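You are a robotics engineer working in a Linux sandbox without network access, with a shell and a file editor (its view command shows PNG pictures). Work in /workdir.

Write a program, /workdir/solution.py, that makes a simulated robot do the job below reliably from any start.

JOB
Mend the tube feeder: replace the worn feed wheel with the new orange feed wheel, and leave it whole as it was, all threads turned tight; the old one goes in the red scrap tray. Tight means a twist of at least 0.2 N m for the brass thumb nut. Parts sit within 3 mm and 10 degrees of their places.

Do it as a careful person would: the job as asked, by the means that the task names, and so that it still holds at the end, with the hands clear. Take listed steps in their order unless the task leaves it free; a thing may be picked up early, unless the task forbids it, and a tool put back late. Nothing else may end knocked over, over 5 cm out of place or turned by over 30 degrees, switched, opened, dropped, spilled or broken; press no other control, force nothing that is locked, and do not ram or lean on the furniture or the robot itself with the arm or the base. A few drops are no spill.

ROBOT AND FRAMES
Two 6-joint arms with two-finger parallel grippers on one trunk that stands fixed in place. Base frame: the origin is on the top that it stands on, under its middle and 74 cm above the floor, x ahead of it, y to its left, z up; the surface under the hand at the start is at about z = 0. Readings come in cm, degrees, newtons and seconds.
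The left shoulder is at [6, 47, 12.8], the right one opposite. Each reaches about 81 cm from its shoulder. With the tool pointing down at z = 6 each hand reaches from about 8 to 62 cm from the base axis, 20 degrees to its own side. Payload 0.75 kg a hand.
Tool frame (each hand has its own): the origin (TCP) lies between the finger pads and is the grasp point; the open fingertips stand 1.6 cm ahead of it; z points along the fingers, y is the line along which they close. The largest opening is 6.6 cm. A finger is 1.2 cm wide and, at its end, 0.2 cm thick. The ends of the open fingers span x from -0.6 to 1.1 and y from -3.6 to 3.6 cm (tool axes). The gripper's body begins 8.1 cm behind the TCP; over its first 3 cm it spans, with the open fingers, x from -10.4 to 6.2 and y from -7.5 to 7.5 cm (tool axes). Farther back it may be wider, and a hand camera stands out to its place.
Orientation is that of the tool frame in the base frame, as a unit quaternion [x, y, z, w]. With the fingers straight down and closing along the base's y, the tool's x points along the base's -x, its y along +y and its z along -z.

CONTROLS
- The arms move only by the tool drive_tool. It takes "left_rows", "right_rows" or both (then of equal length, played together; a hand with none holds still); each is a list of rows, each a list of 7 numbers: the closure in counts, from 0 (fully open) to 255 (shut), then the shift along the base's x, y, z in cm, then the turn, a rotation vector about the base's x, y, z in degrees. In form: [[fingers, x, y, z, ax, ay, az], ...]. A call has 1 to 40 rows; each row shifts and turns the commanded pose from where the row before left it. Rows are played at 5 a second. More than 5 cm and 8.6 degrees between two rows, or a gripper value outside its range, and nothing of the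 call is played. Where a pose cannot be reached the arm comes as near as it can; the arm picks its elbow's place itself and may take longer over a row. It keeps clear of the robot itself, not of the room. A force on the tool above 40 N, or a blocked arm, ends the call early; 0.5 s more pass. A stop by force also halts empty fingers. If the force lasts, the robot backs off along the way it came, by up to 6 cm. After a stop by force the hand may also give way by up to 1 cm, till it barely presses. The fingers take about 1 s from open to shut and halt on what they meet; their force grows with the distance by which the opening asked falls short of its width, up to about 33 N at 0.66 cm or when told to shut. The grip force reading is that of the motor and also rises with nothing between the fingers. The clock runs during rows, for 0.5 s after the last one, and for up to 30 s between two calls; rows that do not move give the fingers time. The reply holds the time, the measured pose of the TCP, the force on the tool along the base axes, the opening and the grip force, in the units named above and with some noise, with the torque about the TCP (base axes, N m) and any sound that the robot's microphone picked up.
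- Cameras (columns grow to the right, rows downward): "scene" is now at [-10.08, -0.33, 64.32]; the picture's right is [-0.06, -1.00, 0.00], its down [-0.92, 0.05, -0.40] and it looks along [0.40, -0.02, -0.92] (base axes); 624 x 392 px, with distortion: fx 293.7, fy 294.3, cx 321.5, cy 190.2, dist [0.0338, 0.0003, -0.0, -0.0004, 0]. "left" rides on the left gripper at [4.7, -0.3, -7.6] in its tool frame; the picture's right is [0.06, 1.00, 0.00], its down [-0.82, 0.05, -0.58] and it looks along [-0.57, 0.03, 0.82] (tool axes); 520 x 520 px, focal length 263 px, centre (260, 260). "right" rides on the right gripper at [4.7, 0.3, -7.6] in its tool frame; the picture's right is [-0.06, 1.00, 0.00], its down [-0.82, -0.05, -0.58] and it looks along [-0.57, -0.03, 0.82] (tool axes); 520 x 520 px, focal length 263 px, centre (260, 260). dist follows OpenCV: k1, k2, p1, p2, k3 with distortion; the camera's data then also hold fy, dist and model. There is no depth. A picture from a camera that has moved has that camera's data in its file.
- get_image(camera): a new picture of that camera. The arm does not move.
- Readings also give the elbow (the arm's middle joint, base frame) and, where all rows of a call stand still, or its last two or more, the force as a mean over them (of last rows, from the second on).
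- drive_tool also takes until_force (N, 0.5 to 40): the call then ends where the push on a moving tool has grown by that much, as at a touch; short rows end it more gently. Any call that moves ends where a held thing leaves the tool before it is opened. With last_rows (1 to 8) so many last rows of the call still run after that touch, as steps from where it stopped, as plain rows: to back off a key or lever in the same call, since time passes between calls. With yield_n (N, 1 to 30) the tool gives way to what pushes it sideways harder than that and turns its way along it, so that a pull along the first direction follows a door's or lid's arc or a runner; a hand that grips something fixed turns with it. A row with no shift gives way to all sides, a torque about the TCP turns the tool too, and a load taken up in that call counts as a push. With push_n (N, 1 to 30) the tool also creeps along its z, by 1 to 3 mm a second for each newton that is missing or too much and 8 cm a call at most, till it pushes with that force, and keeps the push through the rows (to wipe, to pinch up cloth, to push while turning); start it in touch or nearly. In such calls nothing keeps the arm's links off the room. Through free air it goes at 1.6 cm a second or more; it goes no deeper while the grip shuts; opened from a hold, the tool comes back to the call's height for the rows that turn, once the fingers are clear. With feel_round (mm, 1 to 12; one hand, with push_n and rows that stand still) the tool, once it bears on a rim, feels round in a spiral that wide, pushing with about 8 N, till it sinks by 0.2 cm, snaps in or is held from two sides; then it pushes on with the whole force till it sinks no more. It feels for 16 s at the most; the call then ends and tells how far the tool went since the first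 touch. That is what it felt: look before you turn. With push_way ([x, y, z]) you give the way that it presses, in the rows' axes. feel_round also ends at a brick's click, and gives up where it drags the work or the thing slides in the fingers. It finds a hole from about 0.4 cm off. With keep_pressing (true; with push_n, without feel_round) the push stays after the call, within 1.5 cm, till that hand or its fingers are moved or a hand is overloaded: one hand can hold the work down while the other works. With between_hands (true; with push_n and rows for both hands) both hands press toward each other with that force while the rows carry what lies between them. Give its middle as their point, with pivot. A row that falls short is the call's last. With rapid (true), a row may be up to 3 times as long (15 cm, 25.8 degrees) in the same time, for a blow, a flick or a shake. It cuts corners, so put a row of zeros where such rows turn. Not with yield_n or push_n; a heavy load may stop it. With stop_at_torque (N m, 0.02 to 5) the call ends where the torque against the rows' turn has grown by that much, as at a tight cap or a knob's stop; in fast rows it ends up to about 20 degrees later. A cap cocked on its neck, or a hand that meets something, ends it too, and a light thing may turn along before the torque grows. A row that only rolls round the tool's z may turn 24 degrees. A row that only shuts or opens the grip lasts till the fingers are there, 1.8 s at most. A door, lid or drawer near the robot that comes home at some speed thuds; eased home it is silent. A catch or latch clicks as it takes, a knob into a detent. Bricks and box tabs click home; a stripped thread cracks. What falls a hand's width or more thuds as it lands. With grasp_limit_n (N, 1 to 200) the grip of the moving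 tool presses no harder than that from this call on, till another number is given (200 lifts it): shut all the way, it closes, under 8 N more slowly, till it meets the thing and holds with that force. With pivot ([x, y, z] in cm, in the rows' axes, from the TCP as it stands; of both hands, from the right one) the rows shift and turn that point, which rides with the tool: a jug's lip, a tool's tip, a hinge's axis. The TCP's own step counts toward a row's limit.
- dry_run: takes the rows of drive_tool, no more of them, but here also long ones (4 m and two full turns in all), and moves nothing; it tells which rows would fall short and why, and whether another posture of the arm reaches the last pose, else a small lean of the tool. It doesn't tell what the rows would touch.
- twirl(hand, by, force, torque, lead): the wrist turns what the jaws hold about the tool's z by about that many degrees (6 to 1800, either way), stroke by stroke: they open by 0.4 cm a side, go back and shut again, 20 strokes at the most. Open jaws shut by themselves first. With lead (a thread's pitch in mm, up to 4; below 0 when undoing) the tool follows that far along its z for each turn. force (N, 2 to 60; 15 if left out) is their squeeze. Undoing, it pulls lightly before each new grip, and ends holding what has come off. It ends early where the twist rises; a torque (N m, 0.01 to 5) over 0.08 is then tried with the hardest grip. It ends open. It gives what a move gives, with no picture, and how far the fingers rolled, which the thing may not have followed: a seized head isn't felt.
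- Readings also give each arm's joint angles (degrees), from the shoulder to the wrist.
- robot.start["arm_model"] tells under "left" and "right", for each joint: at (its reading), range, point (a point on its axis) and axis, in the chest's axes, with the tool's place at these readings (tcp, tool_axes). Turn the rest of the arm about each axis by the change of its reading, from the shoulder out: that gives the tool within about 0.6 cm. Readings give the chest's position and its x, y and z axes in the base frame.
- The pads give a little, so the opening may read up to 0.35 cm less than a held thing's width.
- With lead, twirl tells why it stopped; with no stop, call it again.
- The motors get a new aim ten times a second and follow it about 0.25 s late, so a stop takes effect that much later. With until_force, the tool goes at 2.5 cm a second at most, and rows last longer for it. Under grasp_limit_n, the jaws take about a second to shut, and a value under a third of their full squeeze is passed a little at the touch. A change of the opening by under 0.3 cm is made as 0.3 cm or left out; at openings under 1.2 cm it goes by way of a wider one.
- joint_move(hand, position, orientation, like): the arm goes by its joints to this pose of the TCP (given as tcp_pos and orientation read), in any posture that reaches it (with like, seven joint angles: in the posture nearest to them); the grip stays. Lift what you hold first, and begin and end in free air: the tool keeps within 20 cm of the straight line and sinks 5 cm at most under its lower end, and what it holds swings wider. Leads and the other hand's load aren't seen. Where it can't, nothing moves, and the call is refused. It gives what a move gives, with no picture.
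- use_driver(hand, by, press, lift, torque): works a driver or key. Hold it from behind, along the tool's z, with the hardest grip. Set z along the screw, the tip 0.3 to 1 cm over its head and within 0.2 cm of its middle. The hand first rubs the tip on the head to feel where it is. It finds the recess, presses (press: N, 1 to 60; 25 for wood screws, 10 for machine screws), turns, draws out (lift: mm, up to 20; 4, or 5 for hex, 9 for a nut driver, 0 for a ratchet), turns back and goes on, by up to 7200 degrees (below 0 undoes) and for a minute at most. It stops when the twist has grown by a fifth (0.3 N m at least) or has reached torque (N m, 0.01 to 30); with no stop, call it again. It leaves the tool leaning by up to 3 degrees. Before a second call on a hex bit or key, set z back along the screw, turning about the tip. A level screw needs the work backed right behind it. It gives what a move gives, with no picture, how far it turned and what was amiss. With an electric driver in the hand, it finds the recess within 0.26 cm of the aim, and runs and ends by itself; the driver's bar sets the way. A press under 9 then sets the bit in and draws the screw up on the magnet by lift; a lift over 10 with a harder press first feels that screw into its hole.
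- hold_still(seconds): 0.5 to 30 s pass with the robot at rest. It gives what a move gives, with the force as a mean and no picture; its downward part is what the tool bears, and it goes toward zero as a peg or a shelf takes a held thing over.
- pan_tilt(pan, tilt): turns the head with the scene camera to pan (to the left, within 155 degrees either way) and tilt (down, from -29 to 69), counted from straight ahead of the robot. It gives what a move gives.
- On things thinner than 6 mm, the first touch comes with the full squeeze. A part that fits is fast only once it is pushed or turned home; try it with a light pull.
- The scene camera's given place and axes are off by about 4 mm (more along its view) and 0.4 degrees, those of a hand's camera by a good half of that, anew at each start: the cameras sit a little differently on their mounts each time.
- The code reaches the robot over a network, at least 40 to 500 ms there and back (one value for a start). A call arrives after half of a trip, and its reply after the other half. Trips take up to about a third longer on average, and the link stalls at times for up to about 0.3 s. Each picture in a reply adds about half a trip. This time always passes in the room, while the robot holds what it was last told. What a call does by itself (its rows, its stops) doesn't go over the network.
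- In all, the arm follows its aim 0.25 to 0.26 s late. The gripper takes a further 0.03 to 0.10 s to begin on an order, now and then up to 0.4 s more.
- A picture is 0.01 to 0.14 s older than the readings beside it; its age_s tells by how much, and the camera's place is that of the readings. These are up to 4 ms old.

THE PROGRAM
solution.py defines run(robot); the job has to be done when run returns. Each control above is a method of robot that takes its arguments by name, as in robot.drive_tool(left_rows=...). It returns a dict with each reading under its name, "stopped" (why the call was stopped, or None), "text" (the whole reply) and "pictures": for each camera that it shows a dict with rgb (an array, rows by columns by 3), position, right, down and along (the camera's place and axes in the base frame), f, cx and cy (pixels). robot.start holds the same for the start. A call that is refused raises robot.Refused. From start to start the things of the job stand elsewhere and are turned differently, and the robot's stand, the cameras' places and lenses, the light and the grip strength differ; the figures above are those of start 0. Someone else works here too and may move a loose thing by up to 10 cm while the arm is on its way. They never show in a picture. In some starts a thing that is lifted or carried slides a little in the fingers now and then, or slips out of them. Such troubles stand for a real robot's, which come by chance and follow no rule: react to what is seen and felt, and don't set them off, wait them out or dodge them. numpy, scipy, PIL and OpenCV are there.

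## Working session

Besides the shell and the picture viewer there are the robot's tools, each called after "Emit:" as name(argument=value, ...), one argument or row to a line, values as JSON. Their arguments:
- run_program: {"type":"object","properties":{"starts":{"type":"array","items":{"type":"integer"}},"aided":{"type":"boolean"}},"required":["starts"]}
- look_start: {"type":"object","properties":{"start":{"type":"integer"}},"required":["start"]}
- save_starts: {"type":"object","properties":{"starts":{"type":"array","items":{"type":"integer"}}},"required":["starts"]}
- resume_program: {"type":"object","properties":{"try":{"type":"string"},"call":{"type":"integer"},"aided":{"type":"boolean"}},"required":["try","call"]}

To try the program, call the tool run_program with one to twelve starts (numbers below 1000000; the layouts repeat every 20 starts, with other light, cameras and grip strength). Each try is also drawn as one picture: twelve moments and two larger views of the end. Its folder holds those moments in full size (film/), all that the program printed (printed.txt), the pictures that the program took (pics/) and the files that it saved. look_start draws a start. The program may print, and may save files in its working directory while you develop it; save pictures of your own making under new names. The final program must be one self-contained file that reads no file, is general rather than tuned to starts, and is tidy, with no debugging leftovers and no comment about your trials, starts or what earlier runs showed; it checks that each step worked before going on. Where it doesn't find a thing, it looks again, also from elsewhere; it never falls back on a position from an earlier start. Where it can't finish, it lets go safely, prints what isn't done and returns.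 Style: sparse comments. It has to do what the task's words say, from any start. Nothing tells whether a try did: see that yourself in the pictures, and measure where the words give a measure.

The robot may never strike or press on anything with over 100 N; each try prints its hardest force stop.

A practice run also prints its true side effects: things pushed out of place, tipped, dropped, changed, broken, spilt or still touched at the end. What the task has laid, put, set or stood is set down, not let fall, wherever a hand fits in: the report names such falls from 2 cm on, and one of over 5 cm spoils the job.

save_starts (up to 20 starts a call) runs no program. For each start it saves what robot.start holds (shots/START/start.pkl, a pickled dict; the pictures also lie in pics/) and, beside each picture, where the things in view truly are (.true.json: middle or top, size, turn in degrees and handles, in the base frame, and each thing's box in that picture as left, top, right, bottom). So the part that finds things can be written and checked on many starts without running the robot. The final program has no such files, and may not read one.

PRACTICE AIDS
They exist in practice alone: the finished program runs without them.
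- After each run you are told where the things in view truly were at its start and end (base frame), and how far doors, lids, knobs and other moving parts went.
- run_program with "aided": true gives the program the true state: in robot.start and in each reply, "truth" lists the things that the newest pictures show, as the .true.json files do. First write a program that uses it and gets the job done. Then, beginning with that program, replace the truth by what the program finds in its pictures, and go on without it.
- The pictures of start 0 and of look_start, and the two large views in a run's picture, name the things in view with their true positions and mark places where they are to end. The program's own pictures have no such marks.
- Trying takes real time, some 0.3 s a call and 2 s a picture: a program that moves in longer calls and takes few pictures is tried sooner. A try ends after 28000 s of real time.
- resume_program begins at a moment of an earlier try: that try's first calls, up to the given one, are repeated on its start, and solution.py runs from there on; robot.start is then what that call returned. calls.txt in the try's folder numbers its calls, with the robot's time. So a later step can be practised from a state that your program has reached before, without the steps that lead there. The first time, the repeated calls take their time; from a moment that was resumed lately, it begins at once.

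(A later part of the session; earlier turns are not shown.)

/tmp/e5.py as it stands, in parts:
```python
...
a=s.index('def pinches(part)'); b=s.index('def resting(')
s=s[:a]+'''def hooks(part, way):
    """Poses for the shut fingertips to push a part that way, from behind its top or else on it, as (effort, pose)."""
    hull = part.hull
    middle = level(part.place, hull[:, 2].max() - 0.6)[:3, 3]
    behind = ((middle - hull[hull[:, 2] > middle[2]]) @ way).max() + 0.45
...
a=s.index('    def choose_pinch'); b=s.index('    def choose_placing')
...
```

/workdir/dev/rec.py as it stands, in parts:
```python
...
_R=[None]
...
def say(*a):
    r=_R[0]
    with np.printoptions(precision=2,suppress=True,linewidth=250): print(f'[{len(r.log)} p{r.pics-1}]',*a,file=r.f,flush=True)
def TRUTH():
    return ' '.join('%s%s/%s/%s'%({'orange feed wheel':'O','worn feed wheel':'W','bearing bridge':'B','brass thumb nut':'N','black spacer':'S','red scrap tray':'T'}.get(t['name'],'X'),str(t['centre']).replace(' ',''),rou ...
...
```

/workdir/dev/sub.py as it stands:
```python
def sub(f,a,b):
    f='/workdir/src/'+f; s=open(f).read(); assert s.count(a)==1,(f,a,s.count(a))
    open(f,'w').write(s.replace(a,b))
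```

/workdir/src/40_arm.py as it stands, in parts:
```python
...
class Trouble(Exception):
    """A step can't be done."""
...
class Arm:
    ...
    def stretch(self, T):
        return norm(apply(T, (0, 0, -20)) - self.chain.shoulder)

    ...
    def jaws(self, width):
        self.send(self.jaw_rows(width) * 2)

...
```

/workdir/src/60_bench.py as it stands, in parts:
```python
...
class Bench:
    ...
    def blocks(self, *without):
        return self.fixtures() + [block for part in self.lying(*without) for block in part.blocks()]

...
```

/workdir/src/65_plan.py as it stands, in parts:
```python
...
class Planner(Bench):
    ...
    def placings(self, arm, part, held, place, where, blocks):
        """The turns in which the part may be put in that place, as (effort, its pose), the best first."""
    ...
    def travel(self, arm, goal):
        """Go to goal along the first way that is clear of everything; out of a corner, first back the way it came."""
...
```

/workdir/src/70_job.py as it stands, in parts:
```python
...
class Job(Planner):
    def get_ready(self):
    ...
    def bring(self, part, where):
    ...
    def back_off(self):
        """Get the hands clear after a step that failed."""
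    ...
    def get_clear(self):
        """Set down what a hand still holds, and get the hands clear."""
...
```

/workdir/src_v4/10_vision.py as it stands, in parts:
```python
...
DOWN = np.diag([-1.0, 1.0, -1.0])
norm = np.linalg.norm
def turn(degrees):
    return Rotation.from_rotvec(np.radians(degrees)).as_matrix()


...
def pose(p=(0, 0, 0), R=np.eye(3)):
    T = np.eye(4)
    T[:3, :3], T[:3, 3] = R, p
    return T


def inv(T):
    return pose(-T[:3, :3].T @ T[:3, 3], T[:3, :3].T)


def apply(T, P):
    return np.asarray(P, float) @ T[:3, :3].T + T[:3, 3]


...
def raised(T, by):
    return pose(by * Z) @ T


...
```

```bash
cd /workdir && cat src/65_plan.py src/60_bench.py
```

```text
# ---------------------------------------------------------------- choosing grasps, spots and ways

def headroom(part, where):
    return entry(part) + 1.0 if where in ("feeder", "pin") else 4.5


def opening(shape, held):
    return round(shape.span(held) + 1.5, 1)


@lru_cache
def grasps(shape):
    """Ways to hold a part, as its pose in the tool's axes; those under one key come to the same thing.

    The neat ones serve at the feeder, the others only to right a part or get it out of a corner.
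    """
    def held(p, yaw, lean):
        return pose(p, (turn(yaw * Z) @ turn(lean) @ DOWN).T)

    ahead, leans = (0, (0,)) if shape is NUT else (0.25, (0, -10, 10, 20))
    yaws, ways = (90, 270) if shape is BRIDGE else range(0, 360, 10), {}
    for lean in leans:
        for yaw in yaws:
            key = "neat", lean, yaw % {WHEEL: 60, BRIDGE: 360}.get(shape, 1)
            ways.setdefault(key, []).append(held((ahead, 0, shape.hold + 0.01 * abs(lean)), yaw, -lean * Y))
    if shape is BRIDGE:
        for lean in range(-40, 41, 20):
            for along in (-5.5, -3, 0, 3, 5.5):
                ways["odd", lean, along] = [held((0.4, 0, 1.5), yaw, lean * Y) @ pose(along * Y) for yaw in yaws]
    else:
        for lean in [a * Y for a in range(-180, 180, 10)] + [90 * X, -90 * X]:
            ways["odd", *lean] = [held((0.4, 0, 1.0), yaw, lean) for yaw in yaws]
    return ways


def hooks(part, way):
    """Poses for the shut fingertips to push a part that way, from behind its top or else on it, as (effort, pose)."""
    hull = part.hull
    middle = level(part.place, hull[:, 2].max() - 0.6)[:3, 3]
    behind = ((middle - hull[hull[:, 2] > middle[2]]) @ way).max() + 0.45
    for (effort, back), yaw, lean in product(((0, behind), (12, behind - 0.8), (20, 0)), range(0, 360, 30), (0, 15, 30, 45)):
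        R = turn(lean * np.cross(Z, way)) @ turn((yaw + np.degrees(np.arctan2(way[1], way[0]))) * Z) @ DOWN
        yield effort + lean / 10, pose(middle - back * way, R) @ pose((-0.4, 0, -1.6))


def resting(shape, held):
    """The best posture in which a held part can be set on the table, as (new grips till it is upright, pose)."""
    R = DOWN @ held[:3, :3]
    axis = np.cross(Z, R[:, 2]) + 1e-6 * Y
    for short in (0, 10):
        for tilt, grips in shape.rests.items():
            by = tilt - tilt_of(R)
            T = pose(R=turn((by - np.clip(by, -short, short)) * axis / norm(axis)) @ R)
            T = shape.stood(pose(R=turn(-yaw_of(T) * Z)) @ T, 0)
            if abs(by) < 65 and clears(T @ inv(held), opening(shape, held), 0, -0.5):
                return grips, T
    return np.inf, None


def low_ways(arm, start, goal):
    """Ways for a load: they stay at the lower end's height till close by the higher end."""
    low, high = sorted((start, goal), key=lambda T: T[2, 3])
    span = (low - high)[:3, 3]
    for out in np.arange(2, apart(low, high) + 2, 2.0) if span[2] < -3 else ():
        for more, lift in product((0, 1, 2, 3), (0, 1.5)):
            top, foot = arm.within(raised(high, more)), raised(low, lift)
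            x, y = high[:2, 3] + span[:2] * min(out / apart(low, high), 1)
            way = [top, *(pose((x, y, T[2, 3]), high[:3, :3]) for T in (top, foot)), foot]
            yield way if high is start else way[::-1]


def high_ways(arm, start, goal):
    """Ways up, across and down, the lowest first; then sloping ones, and those that turn the hand in the open."""
    low, high = sorted((start[2, 3], goal[2, 3]))
    heights = [high + more for more in (0, 1, 2, 3, 5, 7, 9, 11, 14, 18) if high + more < 31 or not more]
    for hub in (None, (20, 22 * arm.sign), (14, 16 * arm.sign), (26, 32 * arm.sign)):
        for z in [*heights, *np.arange(high - 3, low, -3)]:
            up, over = (arm.aloft(T, max(z, T[2, 3])) for T in (start, goal))
            yield [up, *(pose((*hub, up[2, 3]), T[:3, :3]) for T in (up, over) if hub), over]


class Planner(Bench):
    RELAY = 25

    def effort(self, arm, part, place, held, where, blocks):
        """How awkward it is to hold the part so in that place; infinite where it can't be done."""
        tool = place @ inv(held)
        stretch = arm.stretch(raised(tool, headroom(part, where)))
        twist = abs(arm.heading(tool) - arm.bearing(tool[:3, 3]))
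        if stretch > arm.REACH or twist > 150:
            return np.inf
        points = apply(tool, hand_points(opening(part.shape, held)))
        room = clearance(points, [block for block in blocks if block.top > points[:, 2].min() - 0.15])
        if room < 0.3:
            return np.inf
        if part.shape is NUT and where in ("feeder", "pin"):
            twist += 2 * abs(wrap(yaw_of(tool) - yaw_of(self.feeder), 180))
        return 3 * max(2 - room, 0) ** 2 + (max(stretch - 52, 0) / 4) ** 2 + (twist / 100) ** 2 + lean_of(tool) / 8

    def placings(self, arm, part, held, place, where, blocks):
        """The turns in which the part may be put in that place, as (effort, its pose), the best first."""
        step = part.shape.period if where == "feeder" or part.shape is BRIDGE else 0
        options = []
        for yaw in range(0, 360, step or 15):
            T = moved(place, np.r_[0, 0, 0, yaw * Z])
            end_for_end = 4 if part.shape is BRIDGE and where == "feeder" and yaw else 0
            options.append((self.effort(arm, part, T, held, where, blocks) + end_for_end, T))
        return sorted((option for option in options if option[0] < np.inf), key=lambda option: option[0])

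    def destination(self, part, where):
        if where == "tray":
            return level(self.tray.place, TRAY_FLOOR + part.shape.half[2]), where, self.blocks(part, self.tray)
        return self.home(part), where, self.blocks(part)

    def onward(self, part, where):
        """For each arm and kind of grasp, the effort of getting the part where it belongs."""
        efforts, goal = {}, where != "table" and self.destination(part, where)
        for key, (held, *_) in grasps(part.shape).items():
            grips, T = resting(part.shape, held)
            relay = self.RELAY * (grips + bool(goal))
            if key[0] == "odd" and T is not None:
                relay += 4 + lean_of(T @ inv(held)) / 8 + 2 * abs(held[0, 3] - 0.4)
            for arm in self.arms:
                placings = goal and key[0] == "neat" and self.placings(arm, part, held, *goal)
                efforts[arm, key] = min(placings[0][0], relay) if placings else relay
        return {way: effort for way, effort in efforts.items() if effort < np.inf}

    def picks(self, part, place, where, onward, blocks):
        """The ways to take the part from that place, as (effort, arm, held), the best first."""
        shape, foot, options = part.shape, part.shape.foot(place), []
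        for (arm, key), more in onward.items():
            for held in grasps(shape)[key] if key[0] == "neat" or where not in ("feeder", "pin") else ():
                if place[2, :3] @ held[2, :3] < -0.55 and clears(place @ inv(held), opening(shape, held), foot, 0.1):
                    options.append((self.effort(arm, part, place, held, where, blocks) + more, arm, held))
        return sorted((option for option in options if option[0] < np.inf), key=lambda option: option[0])

    def reaches(self, arm, tool):
        return arm.can(*(arm.aloft(T, max(T[2, 3], 17)) for T in (arm.tool, tool)), tool)

    def choose_grasp(self, part, where):
        options = self.picks(part, part.place, part.where, self.onward(part, where), self.blocks(part))
        options = [(effort + 5 * sum(alike(part.place @ inv(held), T, 25) for T in part.missed), arm, held)
                   for effort, arm, held in options]
        for _, arm, held in sorted(options, key=lambda option: option[0])[:60]:
            if self.reaches(arm, part.place @ inv(held)):
                say("grasp", part.name, arm.side, round(_, 1), "yaw", round(arm.heading(part.place @ inv(held))), "lean", round(lean_of(held)), "tool lean", round(lean_of(part.place @ inv(held))))
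                return arm, held
        raise Cornered(f"no hand gets at the {part.name}")

    def way_out(self, part, blocks):
        """The shift along its floor that gets a part the most room, or None."""
        floor, ways = self.floors(part.shape)[part.floor], [(0.5, None)]
        for yaw, length in product(range(0, 360, 15), (2, 4.5)):
            shift = pose(turn(yaw * Z) @ X * length)
            rooms = [clearance(part.hull + s * shift[:3, 3], blocks) for s in np.linspace(0, 1, 7)]
            if min(rooms) > rooms[0] - 0.1 and len(around(floor, shift @ part.place, 0.5)):
                ways.append((rooms[-1] - rooms[0], shift))
        return max(ways, key=lambda way: way[0])[1]

    def choose_rake(self, part):
        """An arm, the pose in which its shut fingertips hook a cornered part, and the shift that frees it."""
        blocks = [block for block in self.blocks(part) if block.top > part.floor + 0.1]
        shift, options = self.way_out(part, blocks), []
        for effort, tool in hooks(part, shift[:3, 3] / norm(shift[:3, 3])) if shift is not None else ():
            points = apply(tool, hand_points(0))
            room = clearance(np.vstack([points, points + 1.5 * Z, points + 4.5 * Z, apply(shift, points)]), blocks)
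            effort += 10 * max(0.8 - room, 0) + 4 * sum(alike(tool, T, 35) for T in part.missed)
            for arm in self.arms if room > 0.1 and clears(tool, 0, part.floor, 0) else ():
                twist = abs(arm.heading(tool) - arm.bearing(tool[:3, 3]))
                if twist < 150 and arm.stretch(raised(tool, 4.5)) < arm.REACH:
                    options.append((effort + (twist / 100) ** 2, arm, tool))
        for _, arm, tool in sorted(options, key=lambda option: option[0])[:40]:
            if self.reaches(arm, tool) and self.reaches(arm, shift @ tool):
                say("rake", arm.side, round(_, 1), "yaw", round(arm.heading(tool)), "lean", round(lean_of(tool)), "back", round(apart(tool @ pose((0.4, 0, 1.6)), part.place), 1), shift[:3, 3], "from", apply(inv(self.feeder), part.place[:3, 3]))
                return arm, tool, shift
        raise Trouble(f"no hand gets at the {part.name}")

    def choose_placing(self, arm, part, where):
        for _, T in self.placings(arm, part, part.held, *self.destination(part, where))[:6]:
            if self.reaches(arm, raised(T, headroom(part, where)) @ inv(part.held)):
                return T
        return None

    def bare_spots(self, part, blocks):
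        """Poses on the open table, as (how cramped it is, pose)."""
        shape, spots = part.shape, []
        places = grid((2, 46), (-40, 40.1), 2.0)
        for yaw in range(0, 180, 15) if shape is BRIDGE else (0,):
            rim, near, far = (places[:, None] + outline(shape.half, shape.radius + r, 0, 1.5) @ turn(yaw * Z).T
                              for r in (0, 1.5, 6))
            room = clearance(rim, blocks + self.bad_spots)
            bare = np.minimum(self.view.mean("table", rim, least=0.9), self.view.mean("table", near, least=0.6))
            cramped = 0.6 * np.maximum(5.5 - room, 0) + 100 * np.maximum(0.98 - bare, 0)
            cramped += 0.3 * np.maximum(10 - clearance(rim, robot_blocks(self.arms)), 0)
            good = (room > 2) & (bare > 0.85) & (self.view.mean("table", far, 1.0) > 0.75)
            spots += [(c, pose(p, turn(yaw * Z))) for c, p in zip(cramped[good], places[good])]
        return spots

    def choose_spot(self, arm, part, then):
        """Where to lay the held part, so that a hand can take it on to where it is wanted then."""
        blocks = self.blocks(part) + [Block(self.feeder, (1.4, 9.5), 0, 12.3)]
        grips, posture = resting(part.shape, part.held)
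        if posture is None:
            raise Trouble(f"the {part.name} can't be set down as it is held")
        onward = self.onward(part, "table" if grips else then)
        users = {arm, min(onward, key=onward.get)[0]} if then != "table" and not grips else {arm}
        limit = self.RELAY * grips or min(onward.values()) + 3
        onward = {way: effort for way, effort in onward.items() if effort < limit}
        spots = []
        for effort, T in self.bare_spots(part, blocks):
            spans = [norm(T[:2, 3] - user.chain.shoulder[:2]) for user in users]
            effort += apart(T, arm.tool) / 8 + sum((max(span - 50, 28 - span, 0) / 4) ** 2 for span in spans)
            spots.append((effort, T @ posture))
        options = []
        for effort, T in sorted(spots, key=lambda spot: spot[0])[:150]:
            for more, S in self.placings(arm, part, part.held, T, "table", blocks)[:6 if grips else 2]:
                if not grips and then == "table":
                    options.append((effort + more, S))
                elif picks := self.picks(part, part.shape.plain(S, S), "table", onward, blocks):
                    options.append((effort + more + picks[0][0], S))
            if sum(option[0] < self.RELAY * (1 + grips) for option in options) >= 24:
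                break
        for _, T in sorted(options, key=lambda option: option[0]):
            if self.reaches(arm, T @ inv(part.held)):
                say("lay spot", part.name, round(_, 1), T[:3, 3], "tilt", round(tilt_of(T)), "yaw", round(arm.heading(T @ inv(part.held))), "lean", round(lean_of(T @ inv(part.held))))
                return T
        raise Trouble(f"there is no room on the table for the {part.name}")

    def choose_view(self, point):
        """An arm and a pose from which its camera has a free sight of a point."""
        blocks, options = self.blocks(), []
        for arm, yaw, height in product(self.arms, range(0, 360, 30), (9, 13, 17)):
            tool = arm.within(upright(point + height * Z, yaw) @ pose(0.4 * height * X))
            eye = (tool @ arm.mount)[:3, 3]
            ray = apply(inv(tool @ arm.mount), point)
            twist = abs(arm.heading(tool) - arm.bearing(tool[:3, 3]))
            if twist < 150 and ray[2] > 0.85 * norm(ray) and clearance(apply(tool, hand_points(6.6)), blocks) > 2:
                hidden_by = max(1 - clearance(np.linspace(point + 2 * Z, eye, 20), blocks), 0)
                options.append((norm(ray) + 6 * hidden_by + (twist / 80) ** 2 + arm.stretch(tool) / 10, arm, tool))
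        for _, arm, tool in sorted(options, key=lambda option: option[0])[:12]:
            if self.reaches(arm, tool):
                return arm, tool
        raise Trouble("no hand gets there to look")

    def travel(self, arm, goal):
        """Go to goal along the first way that is clear of everything; out of a corner, first back the way it came."""
        points, blocks, start = hand_points(round(arm.width, 1)), self.blocks(), arm.tool
        if arm.part:
            points = np.vstack([points, apply(arm.part.held, arm.part.shape.hull)])

        def room(A, B):
            return clearance(np.vstack([apply(T, points) for T in [A] + arm.between(A, B, 1.5)]), blocks)

        least = [min(room(T, T), 1.5) - 0.15 for T in (start, goal)]
        for way in chain(low_ways(arm, start, goal) if arm.part else (), high_ways(arm, start, goal)):
            if (all(room(T, T) > 1.5 for T in way) and all(room(A, B) > 1.5 for A, B in zip(way, way[1:]))
                    and room(start, way[0]) > least[0] and room(way[-1], goal) > least[1] and arm.can(*way, goal)):
                say("travel", arm.side, goal[:3, 3], round(arm.heading(goal)), "via", *[T[:3, 3].round(1) for T in way])
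                arm.way_in = [start, *way]
                return arm.glide(*way, goal)
        if arm.way_in and not arm.part and apart(start, arm.way_in[-1]) < 8:
            way, arm.way_in = arm.way_in[::-1], None
            arm.glide(*way[:-1])
            return self.travel(arm, goal)
        raise Trouble(f"the {arm.side} arm finds no clear way")

    def park(self, *arms):
        for arm in arms:
            if norm(gap_between(arm.tool, arm.rest)[:3]) > 3:
                self.travel(arm, arm.rest)


# ---------------------------------------------------------------- what is where

def entry(part):
    """How far over its home the part meets its pin."""
    return part.shape.pin + part.shape.half[2] - part.home[2]


class Bench:
    """Keeps the places of the feeder, its parts and the things round it."""

    def __init__(self, robot):
        self.robot = robot
        self.arms = [Arm(robot, side) for side in ("left", "right")]
        self.feeder = self.good = self.leaflet = self.view = None
        self.head = pose()
        self.tray = Part("scrap tray", TRAY, where="unseen")
        self.parts, self.bad_spots = [], []

    def home(self, part):
        return self.feeder @ pose(part.home)

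    def lying(self, *without):
        return [part for part in self.parts + [self.tray]
                if part not in without and part.where not in ("hand", "lost") and part.place is not None]

    def fixtures(self):
        blocks = robot_blocks(self.arms) + feeder_blocks(self.feeder, self.good)
        if self.leaflet is not None:
            blocks.append(Block(self.leaflet @ pose(9.5 * X), (9.7, 22), 0, 26.7, 0.506))
        return blocks

    def blocks(self, *without):
        return self.fixtures() + [block for part in self.lying(*without) for block in part.blocks()]

    def hulls(self, *without, floor=0.0):
        """All that stands higher than a floor, as it would hide things there."""
        parts = [part for part in self.lying(*without) if part.where != "unseen"]
        hulls = [block.hull for block in self.fixtures() + (self.tray.blocks() if self.tray in parts else [])]
        hulls += [part.hull for part in parts if part is not self.tray]
        return [np.maximum(hull, (-np.inf, -np.inf, floor)) for hull in hulls if hull[:, 2].max() > floor + 0.1]

    def feeder_model(self, eye):
        return feeder_edges(eye, self.good, [p for p in self.parts if p.where in ("feeder", "pin")])

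    def scene(self):
        pic = Picture(self.robot.get_image(camera="scene")["pictures"]["scene"])
        return View(pic, pic.given @ self.head)

    def find_feeder(self):
        view = self.scene()
        found, slack = view.scan(FEEDER, grid((5, 45), (-25, 25), 0.7)), (1.5, 1.5, 0.6, 0.5, 0.5, 5)
        fits = [view.fit(lambda eye: feeder_edges(eye, good, whole_feeder(good)), spun(level(T, 0), yaw), slack, MIDDLE)
                for T, yaw, good in product(found, (0, 180), (-SHAFT, SHAFT))]
        if not fits or best_of(fits).share < 0.6:
            return False
        seen = best_of(fits).pose
        self.feeder = level(seen, 0)
        view.cam = self.feeder @ inv(seen) @ view.cam
        self.head = inv(view.pic.given) @ view.cam
        near = np.sign(apply(inv(self.feeder), view.cam[:3, 3])[0])
        rim = np.array([(near * 2.2 * np.cos(a), 2.2 * np.sin(a), z)
                        for a in np.linspace(-0.6, 0.6, 5) for z in (6.2, 6.7, 7.2)])
        redness = view.tones[0] + view.tones[2]
        orange = [view.sample(redness, apply(self.feeder, rim + y * Y))[0].mean() for y in (-SHAFT, SHAFT)]
        self.good = (-SHAFT, SHAFT)[int(np.argmax(orange))]
        say("feeder", round(best_of(fits).share, 2), self.feeder[:3, 3], round(yaw_of(self.feeder), 1), np.array(orange), self.good)
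        self.parts = whole_feeder(self.good)
        for part in self.parts:
            part.place = self.home(part)
        self.parts.append(Part("new wheel", WHEEL, self.parts[-1].home, "unseen"))
        return True

    def take_stock(self):
        """Find the leaflet and the things that stand on the table in a scene picture."""
        view = self.view = self.scene()
        view.hide(block.hull for block in robot_blocks(self.arms) + feeder_blocks(self.feeder, self.good))
        fit = None if self.leaflet is None else view.fit(leaflet_edges, self.leaflet, (0.5, 0.5, 0.2, 0.5, 0.5, 1))
        if fit is None or fit.share < 0.5:
            found = view.leaflet()
            self.leaflet = self.leaflet if found is None else found
            say("leaflet", fit and round(fit.share, 2), found is not None and (found[:3, 3], round(yaw_of(found))))
        things = [part for part in [self.tray] + self.parts if part.where in ("table", "unseen")]
        for part in things:
            part.where = "unseen"
        for radius in (1.5, 12, 100):
            for part in things:
                if part.where == "unseen" and radius >= part.shape.radii[0]:
                    view.hide(self.hulls())
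                    fit = view.find(part.shape, around(places_for(part.shape), part.place, radius), part.place)
                    if fit:
                        say("stock", part.name, radius, fit.pose[:3, 3], round(yaw_of(fit.pose)))
                        part.place, part.where = part.shape.stood(fit.pose, 0), "table"
        say("stock unseen", [p.name for p in things if p.where == "unseen"])
        view.hide(self.hulls())

    def look(self, arm, wide=False):
        """A picture from the hand: finds the held part in the fingers, and the hand's own pose from the feeder."""
        pic = arm.picture()
        if arm.part:
            self.find_held(arm, pic)
            mask_out(pic, inv(arm.mount) @ arm.part.held, arm.part.shape.hull, 3)
        guess = inv(arm.tool @ arm.mount) @ self.feeder
        starts = [guess] + (search_edges(pic, guess, self.feeder_model) if wide else [])
        fit = best_of(fit_edges(pic, T, self.feeder_model, centre=MIDDLE) for T in starts)
        seen = self.feeder @ inv(arm.mount @ fit.pose)
        gap = gap_between(arm.tool, seen)
        likely = wide or norm(gap[:3]) < 1 and norm(gap[3:]) < 3
        sure = likely and fit.count > 40 and fit.share > (0.6 if fit.count < 120 else 0.5)
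        say("look", arm.side, sure, round(fit.share, 2), int(fit.count), gap, "at", seen[:3, 3] - self.feeder[:3, 3], round(arm.yaw), TRUTH())
        if sure:
            R = self.feeder[:3, :3]
            lever = np.cross(R.T, seen[:3, 3] - (self.feeder @ MIDDLE)[:3, 3]).T
            G = np.block([[R, np.radians(lever)], [0 * R, R]])
            arm.learn(seen, 2 * G @ fit.doubt @ G.T + np.diag(np.square([0.035, 0.035, 0.035, 0.18, 0.18, 0.13])))
        return View(pic, arm.tool @ arm.mount), sure

    def track(self, arm):
        for wide in (False, True):
            view, sure = self.look(arm, wide)
            if sure:
                return view
        raise Trouble(f"the {arm.side} camera doesn't show the feeder clearly")

    def find_held(self, arm, pic):
        part = arm.part
        if not arm.grips(part.span):
            raise Slipped(f"the {part.name} isn't between the fingers")

        def fit_from(held):
            return part.shape.fit(pic, inv(arm.mount) @ held, (6, 4, 2.5, 1.5, 1, 0.7), (0.4, 0.4, 0.4, 4, 4, 8))

        fit = fit_from(part.held)
        if fit.share < (0.7 if part.shape is BRIDGE else 0.5):
            slides = [pose((x, 0, z)) @ pose(part.held[:3, 3], turn(tip * Y) @ part.held[:3, :3])
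                      for x, z, tip in ((0.6, 0, 0), (-0.6, 0, 0), (0, 0.6, 0), (0, -0.6, 0), (0, 0, 12), (0, 0, -12))]
            slides += [part.held @ pose(y * Y) for y in np.arange(-part.shape.half[1], part.shape.half[1], 0.5)]
            fit = best_of([fit] + [fit_from(held) for held in slides])
        held = arm.mount @ fit.pose
        say("held", part.name, round(fit.share, 2), int(fit.count), held[:3, 3], "change", gap_between(part.held, held), arm.width)
        if fit.share > 0.3:
            part.held = held

    def note(self, part, T, floor):
        """Take down where a loose part was seen."""
        part.place, part.floor = part.shape.plain(T, T if part.place is None else part.place), floor
        upright_on_table = floor == 0 and tilt_of(part.place) < 1
        part.where = "tray" if part.shape is WORN and floor == TRAY_FLOOR else "table" if upright_on_table else "astray"
        say("note", part.name, part.where, floor, part.place[:3, 3], round(yaw_of(part.place)), round(tilt_of(part.place)))

    def spot(self, arm, part):
        """Find a part, or the tray, with the hand's camera."""
        if part.where in ("feeder", "pin"):
            fit = self.track(arm).locate(part.shape, part.place, (0.2, 0.2, 0.3, 1, 1, 3), 0.2)
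            say("spot", part.name, round(fit.share, 2), int(fit.count), gap_between(self.home(part), fit.pose))
            if part.where == "pin" and fit.share > 0.35:
                part.place = level(fit.pose)
            return
        view = self.look(arm)[0]
        eye = view.cam[:3, 3]
        for radius in part.shape.radii:
            depth = norm(part.place[:3, 3] - eye) + part.shape.half[1] + part.shape.radius + radius
            view.hide(hull for hull in self.hulls(part, floor=part.floor) if norm(hull - eye, axis=1).min() < depth)
            places = around(self.floors(part.shape)[part.floor], part.place, radius)
            fit = view.find(part.shape, places, part.place) if part.where == "table" else None
            if part is not self.tray and (fit is None or fit.share < 0.65):
                fit = view.find_fallen(part.shape, places, part.floor, part.place) or fit
                fit = self.refit(view, part, fit.pose if fit else part.place, part.floor) or fit
            if fit:
                return self.note(part, fit.pose, part.floor)
        part.where = "unseen" if part.where == "table" else "lost"
        raise Trouble(f"the {part.name} isn't where it was seen")

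    def refit(self, view, part, T, floor):
        """Fit a loose part round a pose, hiding only what may stand between it and the eye."""
        ways = np.c_[turn(np.arange(0, 360, 15)[:, None] * Z)[:, 0].T, Z]
        sight = np.minimum(T[:3, 3] @ ways, view.cam[:3, 3] @ ways)
        view.hide(hull for hull in self.hulls(part, floor=floor) if (sight < (hull @ ways).max(0)).all())
        return view.find_fallen(part.shape, around(self.floors(part.shape)[floor], T, 2), floor, T)

    def floors(self, shape):
        """For each level on which a thing may have come to rest, the places on it."""
        tops = [] if shape is TRAY else [(self.feeder, 4.2, 9.7, DECK)]
        if tops and self.tray.place is not None:
            tops.append((level(self.tray.place, 0), 4.6, 5.6, TRAY_FLOOR))
        if shape is NUT:
            tops.append((self.feeder, 4.5, 11.8, PLATE))
            if any(part.shape is BRIDGE and part.where == "feeder" for part in self.parts):
                tops.append((self.feeder, 1.4, 9.5, 10.3))
        floors = {z: apply(T, places_for(shape, z, ((-x, x), (-y, y)))) for T, x, y, z in tops}
        return {0.0: places_for(shape, area=WHOLE_BENCH), **floors}

    def sightings(self, view, part, middle=None):
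        """Where a picture may show a lost part, as (merit, pose, floor), the best first; on its pin it has no floor."""
        shape, found = part.shape, []
        for floor, places in self.floors(shape).items():
            view.hide(self.hulls(part, floor=floor))
            places = around(places, middle, 16)
            fit = view.find(shape, places) if part is self.tray else view.find_fallen(shape, places, floor)
            if fit:
                found.append((view.merit(shape, fit) * ramp(view.shown(shape, fit), 0.1, 0.6), fit.pose, floor))
        view.hide([])
        for height in np.linspace(0, entry(part), 5) if part.handled else ():
            fit = view.locate(shape, raised(self.home(part), height), (0.15, 0.15, 0.4, 2, 2, 3), 0.3)
            say("  on pin", round(height, 1), round(view.merit(shape, fit), 2), int(fit.count), gap_between(self.home(part), fit.pose))
            if view.merit(shape, fit) > 0.42 and apart(fit.pose, self.home(part)) < 0.35:
                found.append((view.merit(shape, fit) + 0.1, fit.pose, None))
        found = [(merit - 0.08 * sum(apart(T, S) < 2 for S in part.doubts), T, floor) for merit, T, floor in found]
        say("sightings", [(round(m, 2), floor) for m, T, floor in found])
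        return sorted((sighting for sighting in found if sighting[0] > 0.42), key=lambda sighting: -sighting[0])

    def sight(self, view, part, point):
        """Look for a lost part in a picture that the hand took of a point."""
        for _, T, floor in self.sightings(view, part, pose(point)):
            if floor is None:
                part.place, part.where = level(T), "pin"
            else:
                fit = None if part is self.tray else self.refit(view, part, T, floor)
                self.note(part, fit.pose if fit else T, floor)
            return True
        return False
```

```bash
cd /workdir && cat dev/t_corner.py dev/rec.py dev/rep.py; ls runs | tail -30
```

```text
import random
RND = random.Random(); CUT = [False]
_send = Arm.send
def send(self, rows, free=False, **k):
    if not CUT[0]:
        return _send(self, rows, free, **k)
    CUT[0] = False
    part, n = self.part, RND.randrange(1, len(rows))
    c = counts(part.span + 0.6)
    _send(self, rows[:n] + [[c, *r[1:]] for r in rows[n:n + 3]] + [[c, 0, 0, 0, 0, 0, 0]] * 2)
    raise Slipped("test drop")
Arm.send = send
def mend(self):
    RND.seed(SEED + int(1000 * self.robot.start['left_tcp_pos'][0] + 100000 * self.robot.start['right_tcp_pos'][1]))
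    self.get_ready()
    nuts = self.parts[:2]; done = 0; out = []
    for part in nuts:
        self.bring(part, "table")
        while done < N:
            try:
                self.back_off(); self.park(*self.arms); self.take_stock()
                arm = self.fetch(part, "feeder")
                kind = "corner" if RND.random() < P_CORNER else "path"
                if kind == "corner":
                    for _ in range(12):
                        p = RND.choice([(RND.uniform(6.0, 7.2), RND.uniform(-9.0, -8.1)), (RND.uniform(6.0, 7.2), RND.uniform(-0.9, 0.2))])
                        opts = [o for z in np.arange(3, 16) for o in self.placings(arm, part, part.held, self.feeder @ pose((*p, z)), "table", self.blocks(part))[:1] if o[0] < 9]
                        try:
                            if opts: self.travel(arm, opts[0][1] @ inv(part.held)); break
                        except Trouble: pass
                    else: raise Trouble("no test pose")
                    arm.jaws(part.span + 0.6)
                else:
                    home = self.home(part)
                    goal = upright(home[:3, 3] + (0, 0, headroom(part, "feeder") - 1), arm.bearing(home[:3, 3]) + 90) @ pose(-apply(part.held, -NUT.half))
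                    CUT[0] = True
                    try: self.travel(arm, goal)
                    except Slipped: pass
                    finally: CUT[0] = False
                at = apply(inv(self.feeder), (arm.tool @ part.held)[:3, 3]).round(1)
                arm.jaws(0)
            except Trouble as e:
                say("SETUP", e); done += 0.5
                try: self.back_off(); self.bring(part, "table")
                except Hopeless: break
                continue
            done += 1; t0 = _R[0].t
            say("DROP", kind, at)
            self.back_off()
            try:
                self.bring(part, "table"); ok = True
            except Hopeless as e:
                ok = False; self.get_clear()
            say("SAMPLE", kind, at, "ok" if ok else "FAIL", round(_R[0].t - t0), "s", "" if ok else TRUTH()); out.append(kind[0] + "-+"[ok])
            if not ok: break
        if done >= N: break
    self.park(*self.arms); print(*out)
Job.mend = mend; Job.report = lambda self: None
SEED, N, P_CORNER = 2, 6, 1


import pickle, time, traceback
_R=[None]
class REC:
    def __init__(self, robot):
        self._r=robot; self.start=robot.start; self.Refused=robot.Refused; self.log=[]; self.f=open('log.txt','w'); self.truth=robot.start.get('truth'); _R[0]=self; self.t=0; self.t0=time.time(); self.pics=0
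    def __getattr__(self,name):
        fn=getattr(self._r,name)
        def call(**k):
            o=fn(**k); self.log.append((name,k,{a:b for a,b in o.items() if a!='pictures'},{c:{a:b for a,b in p.items() if a!='rgb'} for c,p in o.get('pictures',{}).items()}))
            self.t=o.get('time_s',self.t)
            if name=='get_image': self.truth=o.get('truth'); self.pics+=1
            if o.get('stopped'): say(name,'STOPPED',o['stopped'])
            if name=='drive_tool':
                x=' | '.join(l for l in o['text'].split('\n') if not l.startswith(('left_','right_','chest','head','time_s','truth'))).split('left joints allow')[0].split('right joints allow')[0]
                if any(w in x for w in ('sound','heard','thud','click','crack','short','reach','slid','slip')): say('TEXT',x[:400])
            return o
        return call
def say(*a):
    r=_R[0]
    with np.printoptions(precision=2,suppress=True,linewidth=250): print(f'[{len(r.log)} p{r.pics-1}]',*a,file=r.f,flush=True)
def TRUTH():
    return ' '.join('%s%s/%s/%s'%({'orange feed wheel':'O','worn feed wheel':'W','bearing bridge':'B','brass thumb nut':'N','black spacer':'S','red scrap tray':'T'}.get(t['name'],'X'),str(t['centre']).replace(' ',''),round(t['yaw']),t['tilt']) for t in _R[0].truth or [] if t['name'] not in ('leaflet','scrap'))
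def CLOCK(): return f'robot {_R[0].t:.0f}s real {time.time()-_R[0].t0:.0f}s'
_run=run
_spot=Bench.look
def _look(self,arm,wide=False):
    out=_spot(self,arm,wide); _R[0].__dict__.setdefault('views',{})[_R[0].pics-1]=dict(side=arm.side,mount=arm.mount,tool=arm.tool,width=arm.width,feeder=self.feeder,leaflet=self.leaflet,head=self.head,held=arm.part and arm.part.name,parts=[(p.name,p.where,p.place,p.held) for p in self.parts+[self.tray]])
    return out
Bench.look=_look
def run(robot):
    try: _run(robot)
    except Exception: say(traceback.format_exc()); print(traceback.format_exc())
    finally:
        say('END',CLOCK()); pickle.dump((_R[0].log,_R[0].__dict__.get('views')),open('log.pkl','wb'))
# rebuild a Job from a recorded view; rep(run,i) -> (job, arm, view)
exec(open('/workdir/dev/tray1.py').read().split("if __name__")[0])
class Fake:
    class Refused(Exception): pass
    def __init__(s,st): s.start=st
    def dry_run(s,**k): return {'text':'every row is in reach'}
_L={}
def rep(run,i):
    get=_L.setdefault(run,load(run)); pic,v,o=get(i); k=i
    while v is None: k-=1; v=get(k)[1]
    j=Job(Fake(pickle.load(open(f'/workdir/shots/{int(run.split("start")[1])%20}/start.pkl','rb'))))
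    j.feeder=v['feeder']; j.good=-SHAFT; j.parts=whole_feeder(j.good); j.parts.append(Part("new wheel",WHEEL,j.parts[-1].home)); j.leaflet=v.get('leaflet'); j.head=v.get('head',pose())
    for p,(n,w,pl,h) in zip(j.parts+[j.tray],v['parts']): p.where,p.place,p.held,p.handled=w,pl,h,h is not None
    for a in j.arms: a.mount=v['mount']
    arm=[a for a in j.arms if a.side==v['side']][0]
    j.truth=o.get('truth')
    if k!=i: return j,None,View(pic,pic.given@j.head)
    mask_fingers(pic,v['mount'],v['width'])
    return j,arm,View(pic,v['tool']@v['mount'])
021_start60
021_start61
021_start62
021_start63
022_start64
022_start65
022_start66
022_start67
022_start68
022_start69
022_start70
022_start71
022_start72
022_start73
022_start74
022_start75
023_start0
023_start1
023_start13
023_start18
023_start2
023_start4
023_start5
023_start7
024_start1
024_start13
024_start15
024_start2
024_start5
024_start8
```

```bash
cd /workdir && cat > /tmp/e.py <<'EOF'
exec(open('/workdir/dev/sub.py').read())
sub('65_plan.py', '''    for (effort, back), yaw, lean in product(((0, behind), (12, behind - 0.8), (20, 0)), range(0, 360, 30), (0, 15, 30, 45)):
        R = turn(lean * np.cross(Z, way)) @ turn((yaw + np.degrees(np.arctan2(way[1], way[0]))) * Z) @ DOWN
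        yield effort + lean / 10, pose(middle - back * way, R) @ pose((-0.4, 0, -1.6))
''', '''    yaws = np.arange(0, 360, 30) + np.degrees(np.arctan2(way[1], way[0]))
    for (effort, back), yaw, lean in product(((0, behind), (12, behind - 0.8), (20, 0)), yaws, (0, 15, 30, 45)):
        R = turn(lean * np.cross(Z, way)) @ turn(yaw * Z) @ DOWN
        yield effort + lean / 10, pose(middle - back * way, R) @ pose((-0.4, 0, -1.6))
''')
sub('65_plan.py', '''                if twist < 150 and arm.stretch(raised(tool, 4.5)) < arm.REACH:
                    options.append((effort + (twist / 100) ** 2, arm, tool))
''', '''                ray = apply(inv(raised(tool, 4.5) @ arm.mount), part.place[:3, 3])
                if twist < 150 and arm.stretch(raised(tool, 4.5)) < arm.REACH:
                    options.append((effort + (twist / 100) ** 2 + 50 * max(0.9 - ray[2] / norm(ray), 0), arm, tool))
''')
EOF
python3 /tmp/e.py && cat > dev/t_corner.py <<'EOF'


import random
RND = random.Random()
def screw_on(self, arm, part):
    raise Got()
class Got(Hopeless): pass
Job.screw_on = screw_on
def mend(self):
    RND.seed(SEED + int(1000 * self.robot.start['left_tcp_pos'][0] + 100000 * self.robot.start['right_tcp_pos'][1]))
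    self.get_ready()
    nuts = self.parts[:2]; done = 0; out = []
    for part in nuts:
        self.bring(part, "table")
        while done < N:
            try:
                self.back_off()
                if part.where != "hand":
                    try: self.bring(part, "feeder")
                    except Got: pass
                arm = [a for a in self.arms if a.part][0]
                for _ in range(12):
                    p = RND.choice([(RND.uniform(6.0, 7.2), RND.uniform(-9.0, -8.1)), (RND.uniform(6.0, 7.2), RND.uniform(-0.9, 0.2))])
                    opts = [o for z in np.arange(3, 16) for o in self.placings(arm, part, part.held, self.feeder @ pose((*p, z)), "table", self.blocks(part))[:1] if o[0] < 9]
                    try:
                        if opts: self.travel(arm, opts[0][1] @ inv(part.held)); break
                    except Trouble: pass
                else: raise Trouble("no test pose")
                arm.jaws(part.span + 0.6)
                at = apply(inv(self.feeder), (arm.tool @ part.held)[:3, 3]).round(1)
                arm.jaws(0)
            except Trouble as e:
                say("SETUP", e); done += 1
                continue
            done += 1; t0 = _R[0].t
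            say("DROP", at)
            self.back_off()
            try:
                self.bring(part, "feeder"); ok = False
            except Got:
                ok = True
            except Hopeless as e:
                ok = False; self.get_clear()
            say("SAMPLE", at, "ok" if ok else "FAIL", round(_R[0].t - t0), "s", "" if ok else TRUTH()); out.append("-+"[ok])
            if not ok: break
        if done >= N: break
    self.get_clear(); print(*out)
Job.mend = mend; Job.report = lambda self: None
SEED, N = 3, 5
EOF
grep -n "class Hopeless\|class Trouble\|class Cornered\|class Slipped" -A1 src/*.py; ./build.sh dev/rec.py dev/t_corner.py
```

```text
src/40_arm.py:5:class Trouble(Exception):
src/40_arm.py-6-    """A step can't be done."""
--
src/40_arm.py:9:class Slipped(Trouble):
src/40_arm.py-10-    """The held part has left the fingers."""
--
src/40_arm.py:13:class Cornered(Trouble):
src/40_arm.py-14-    """The fingers find no room round the part."""
--
src/40_arm.py:17:class Hopeless(Trouble):
src/40_arm.py-18-    """Trying again won't help."""
```

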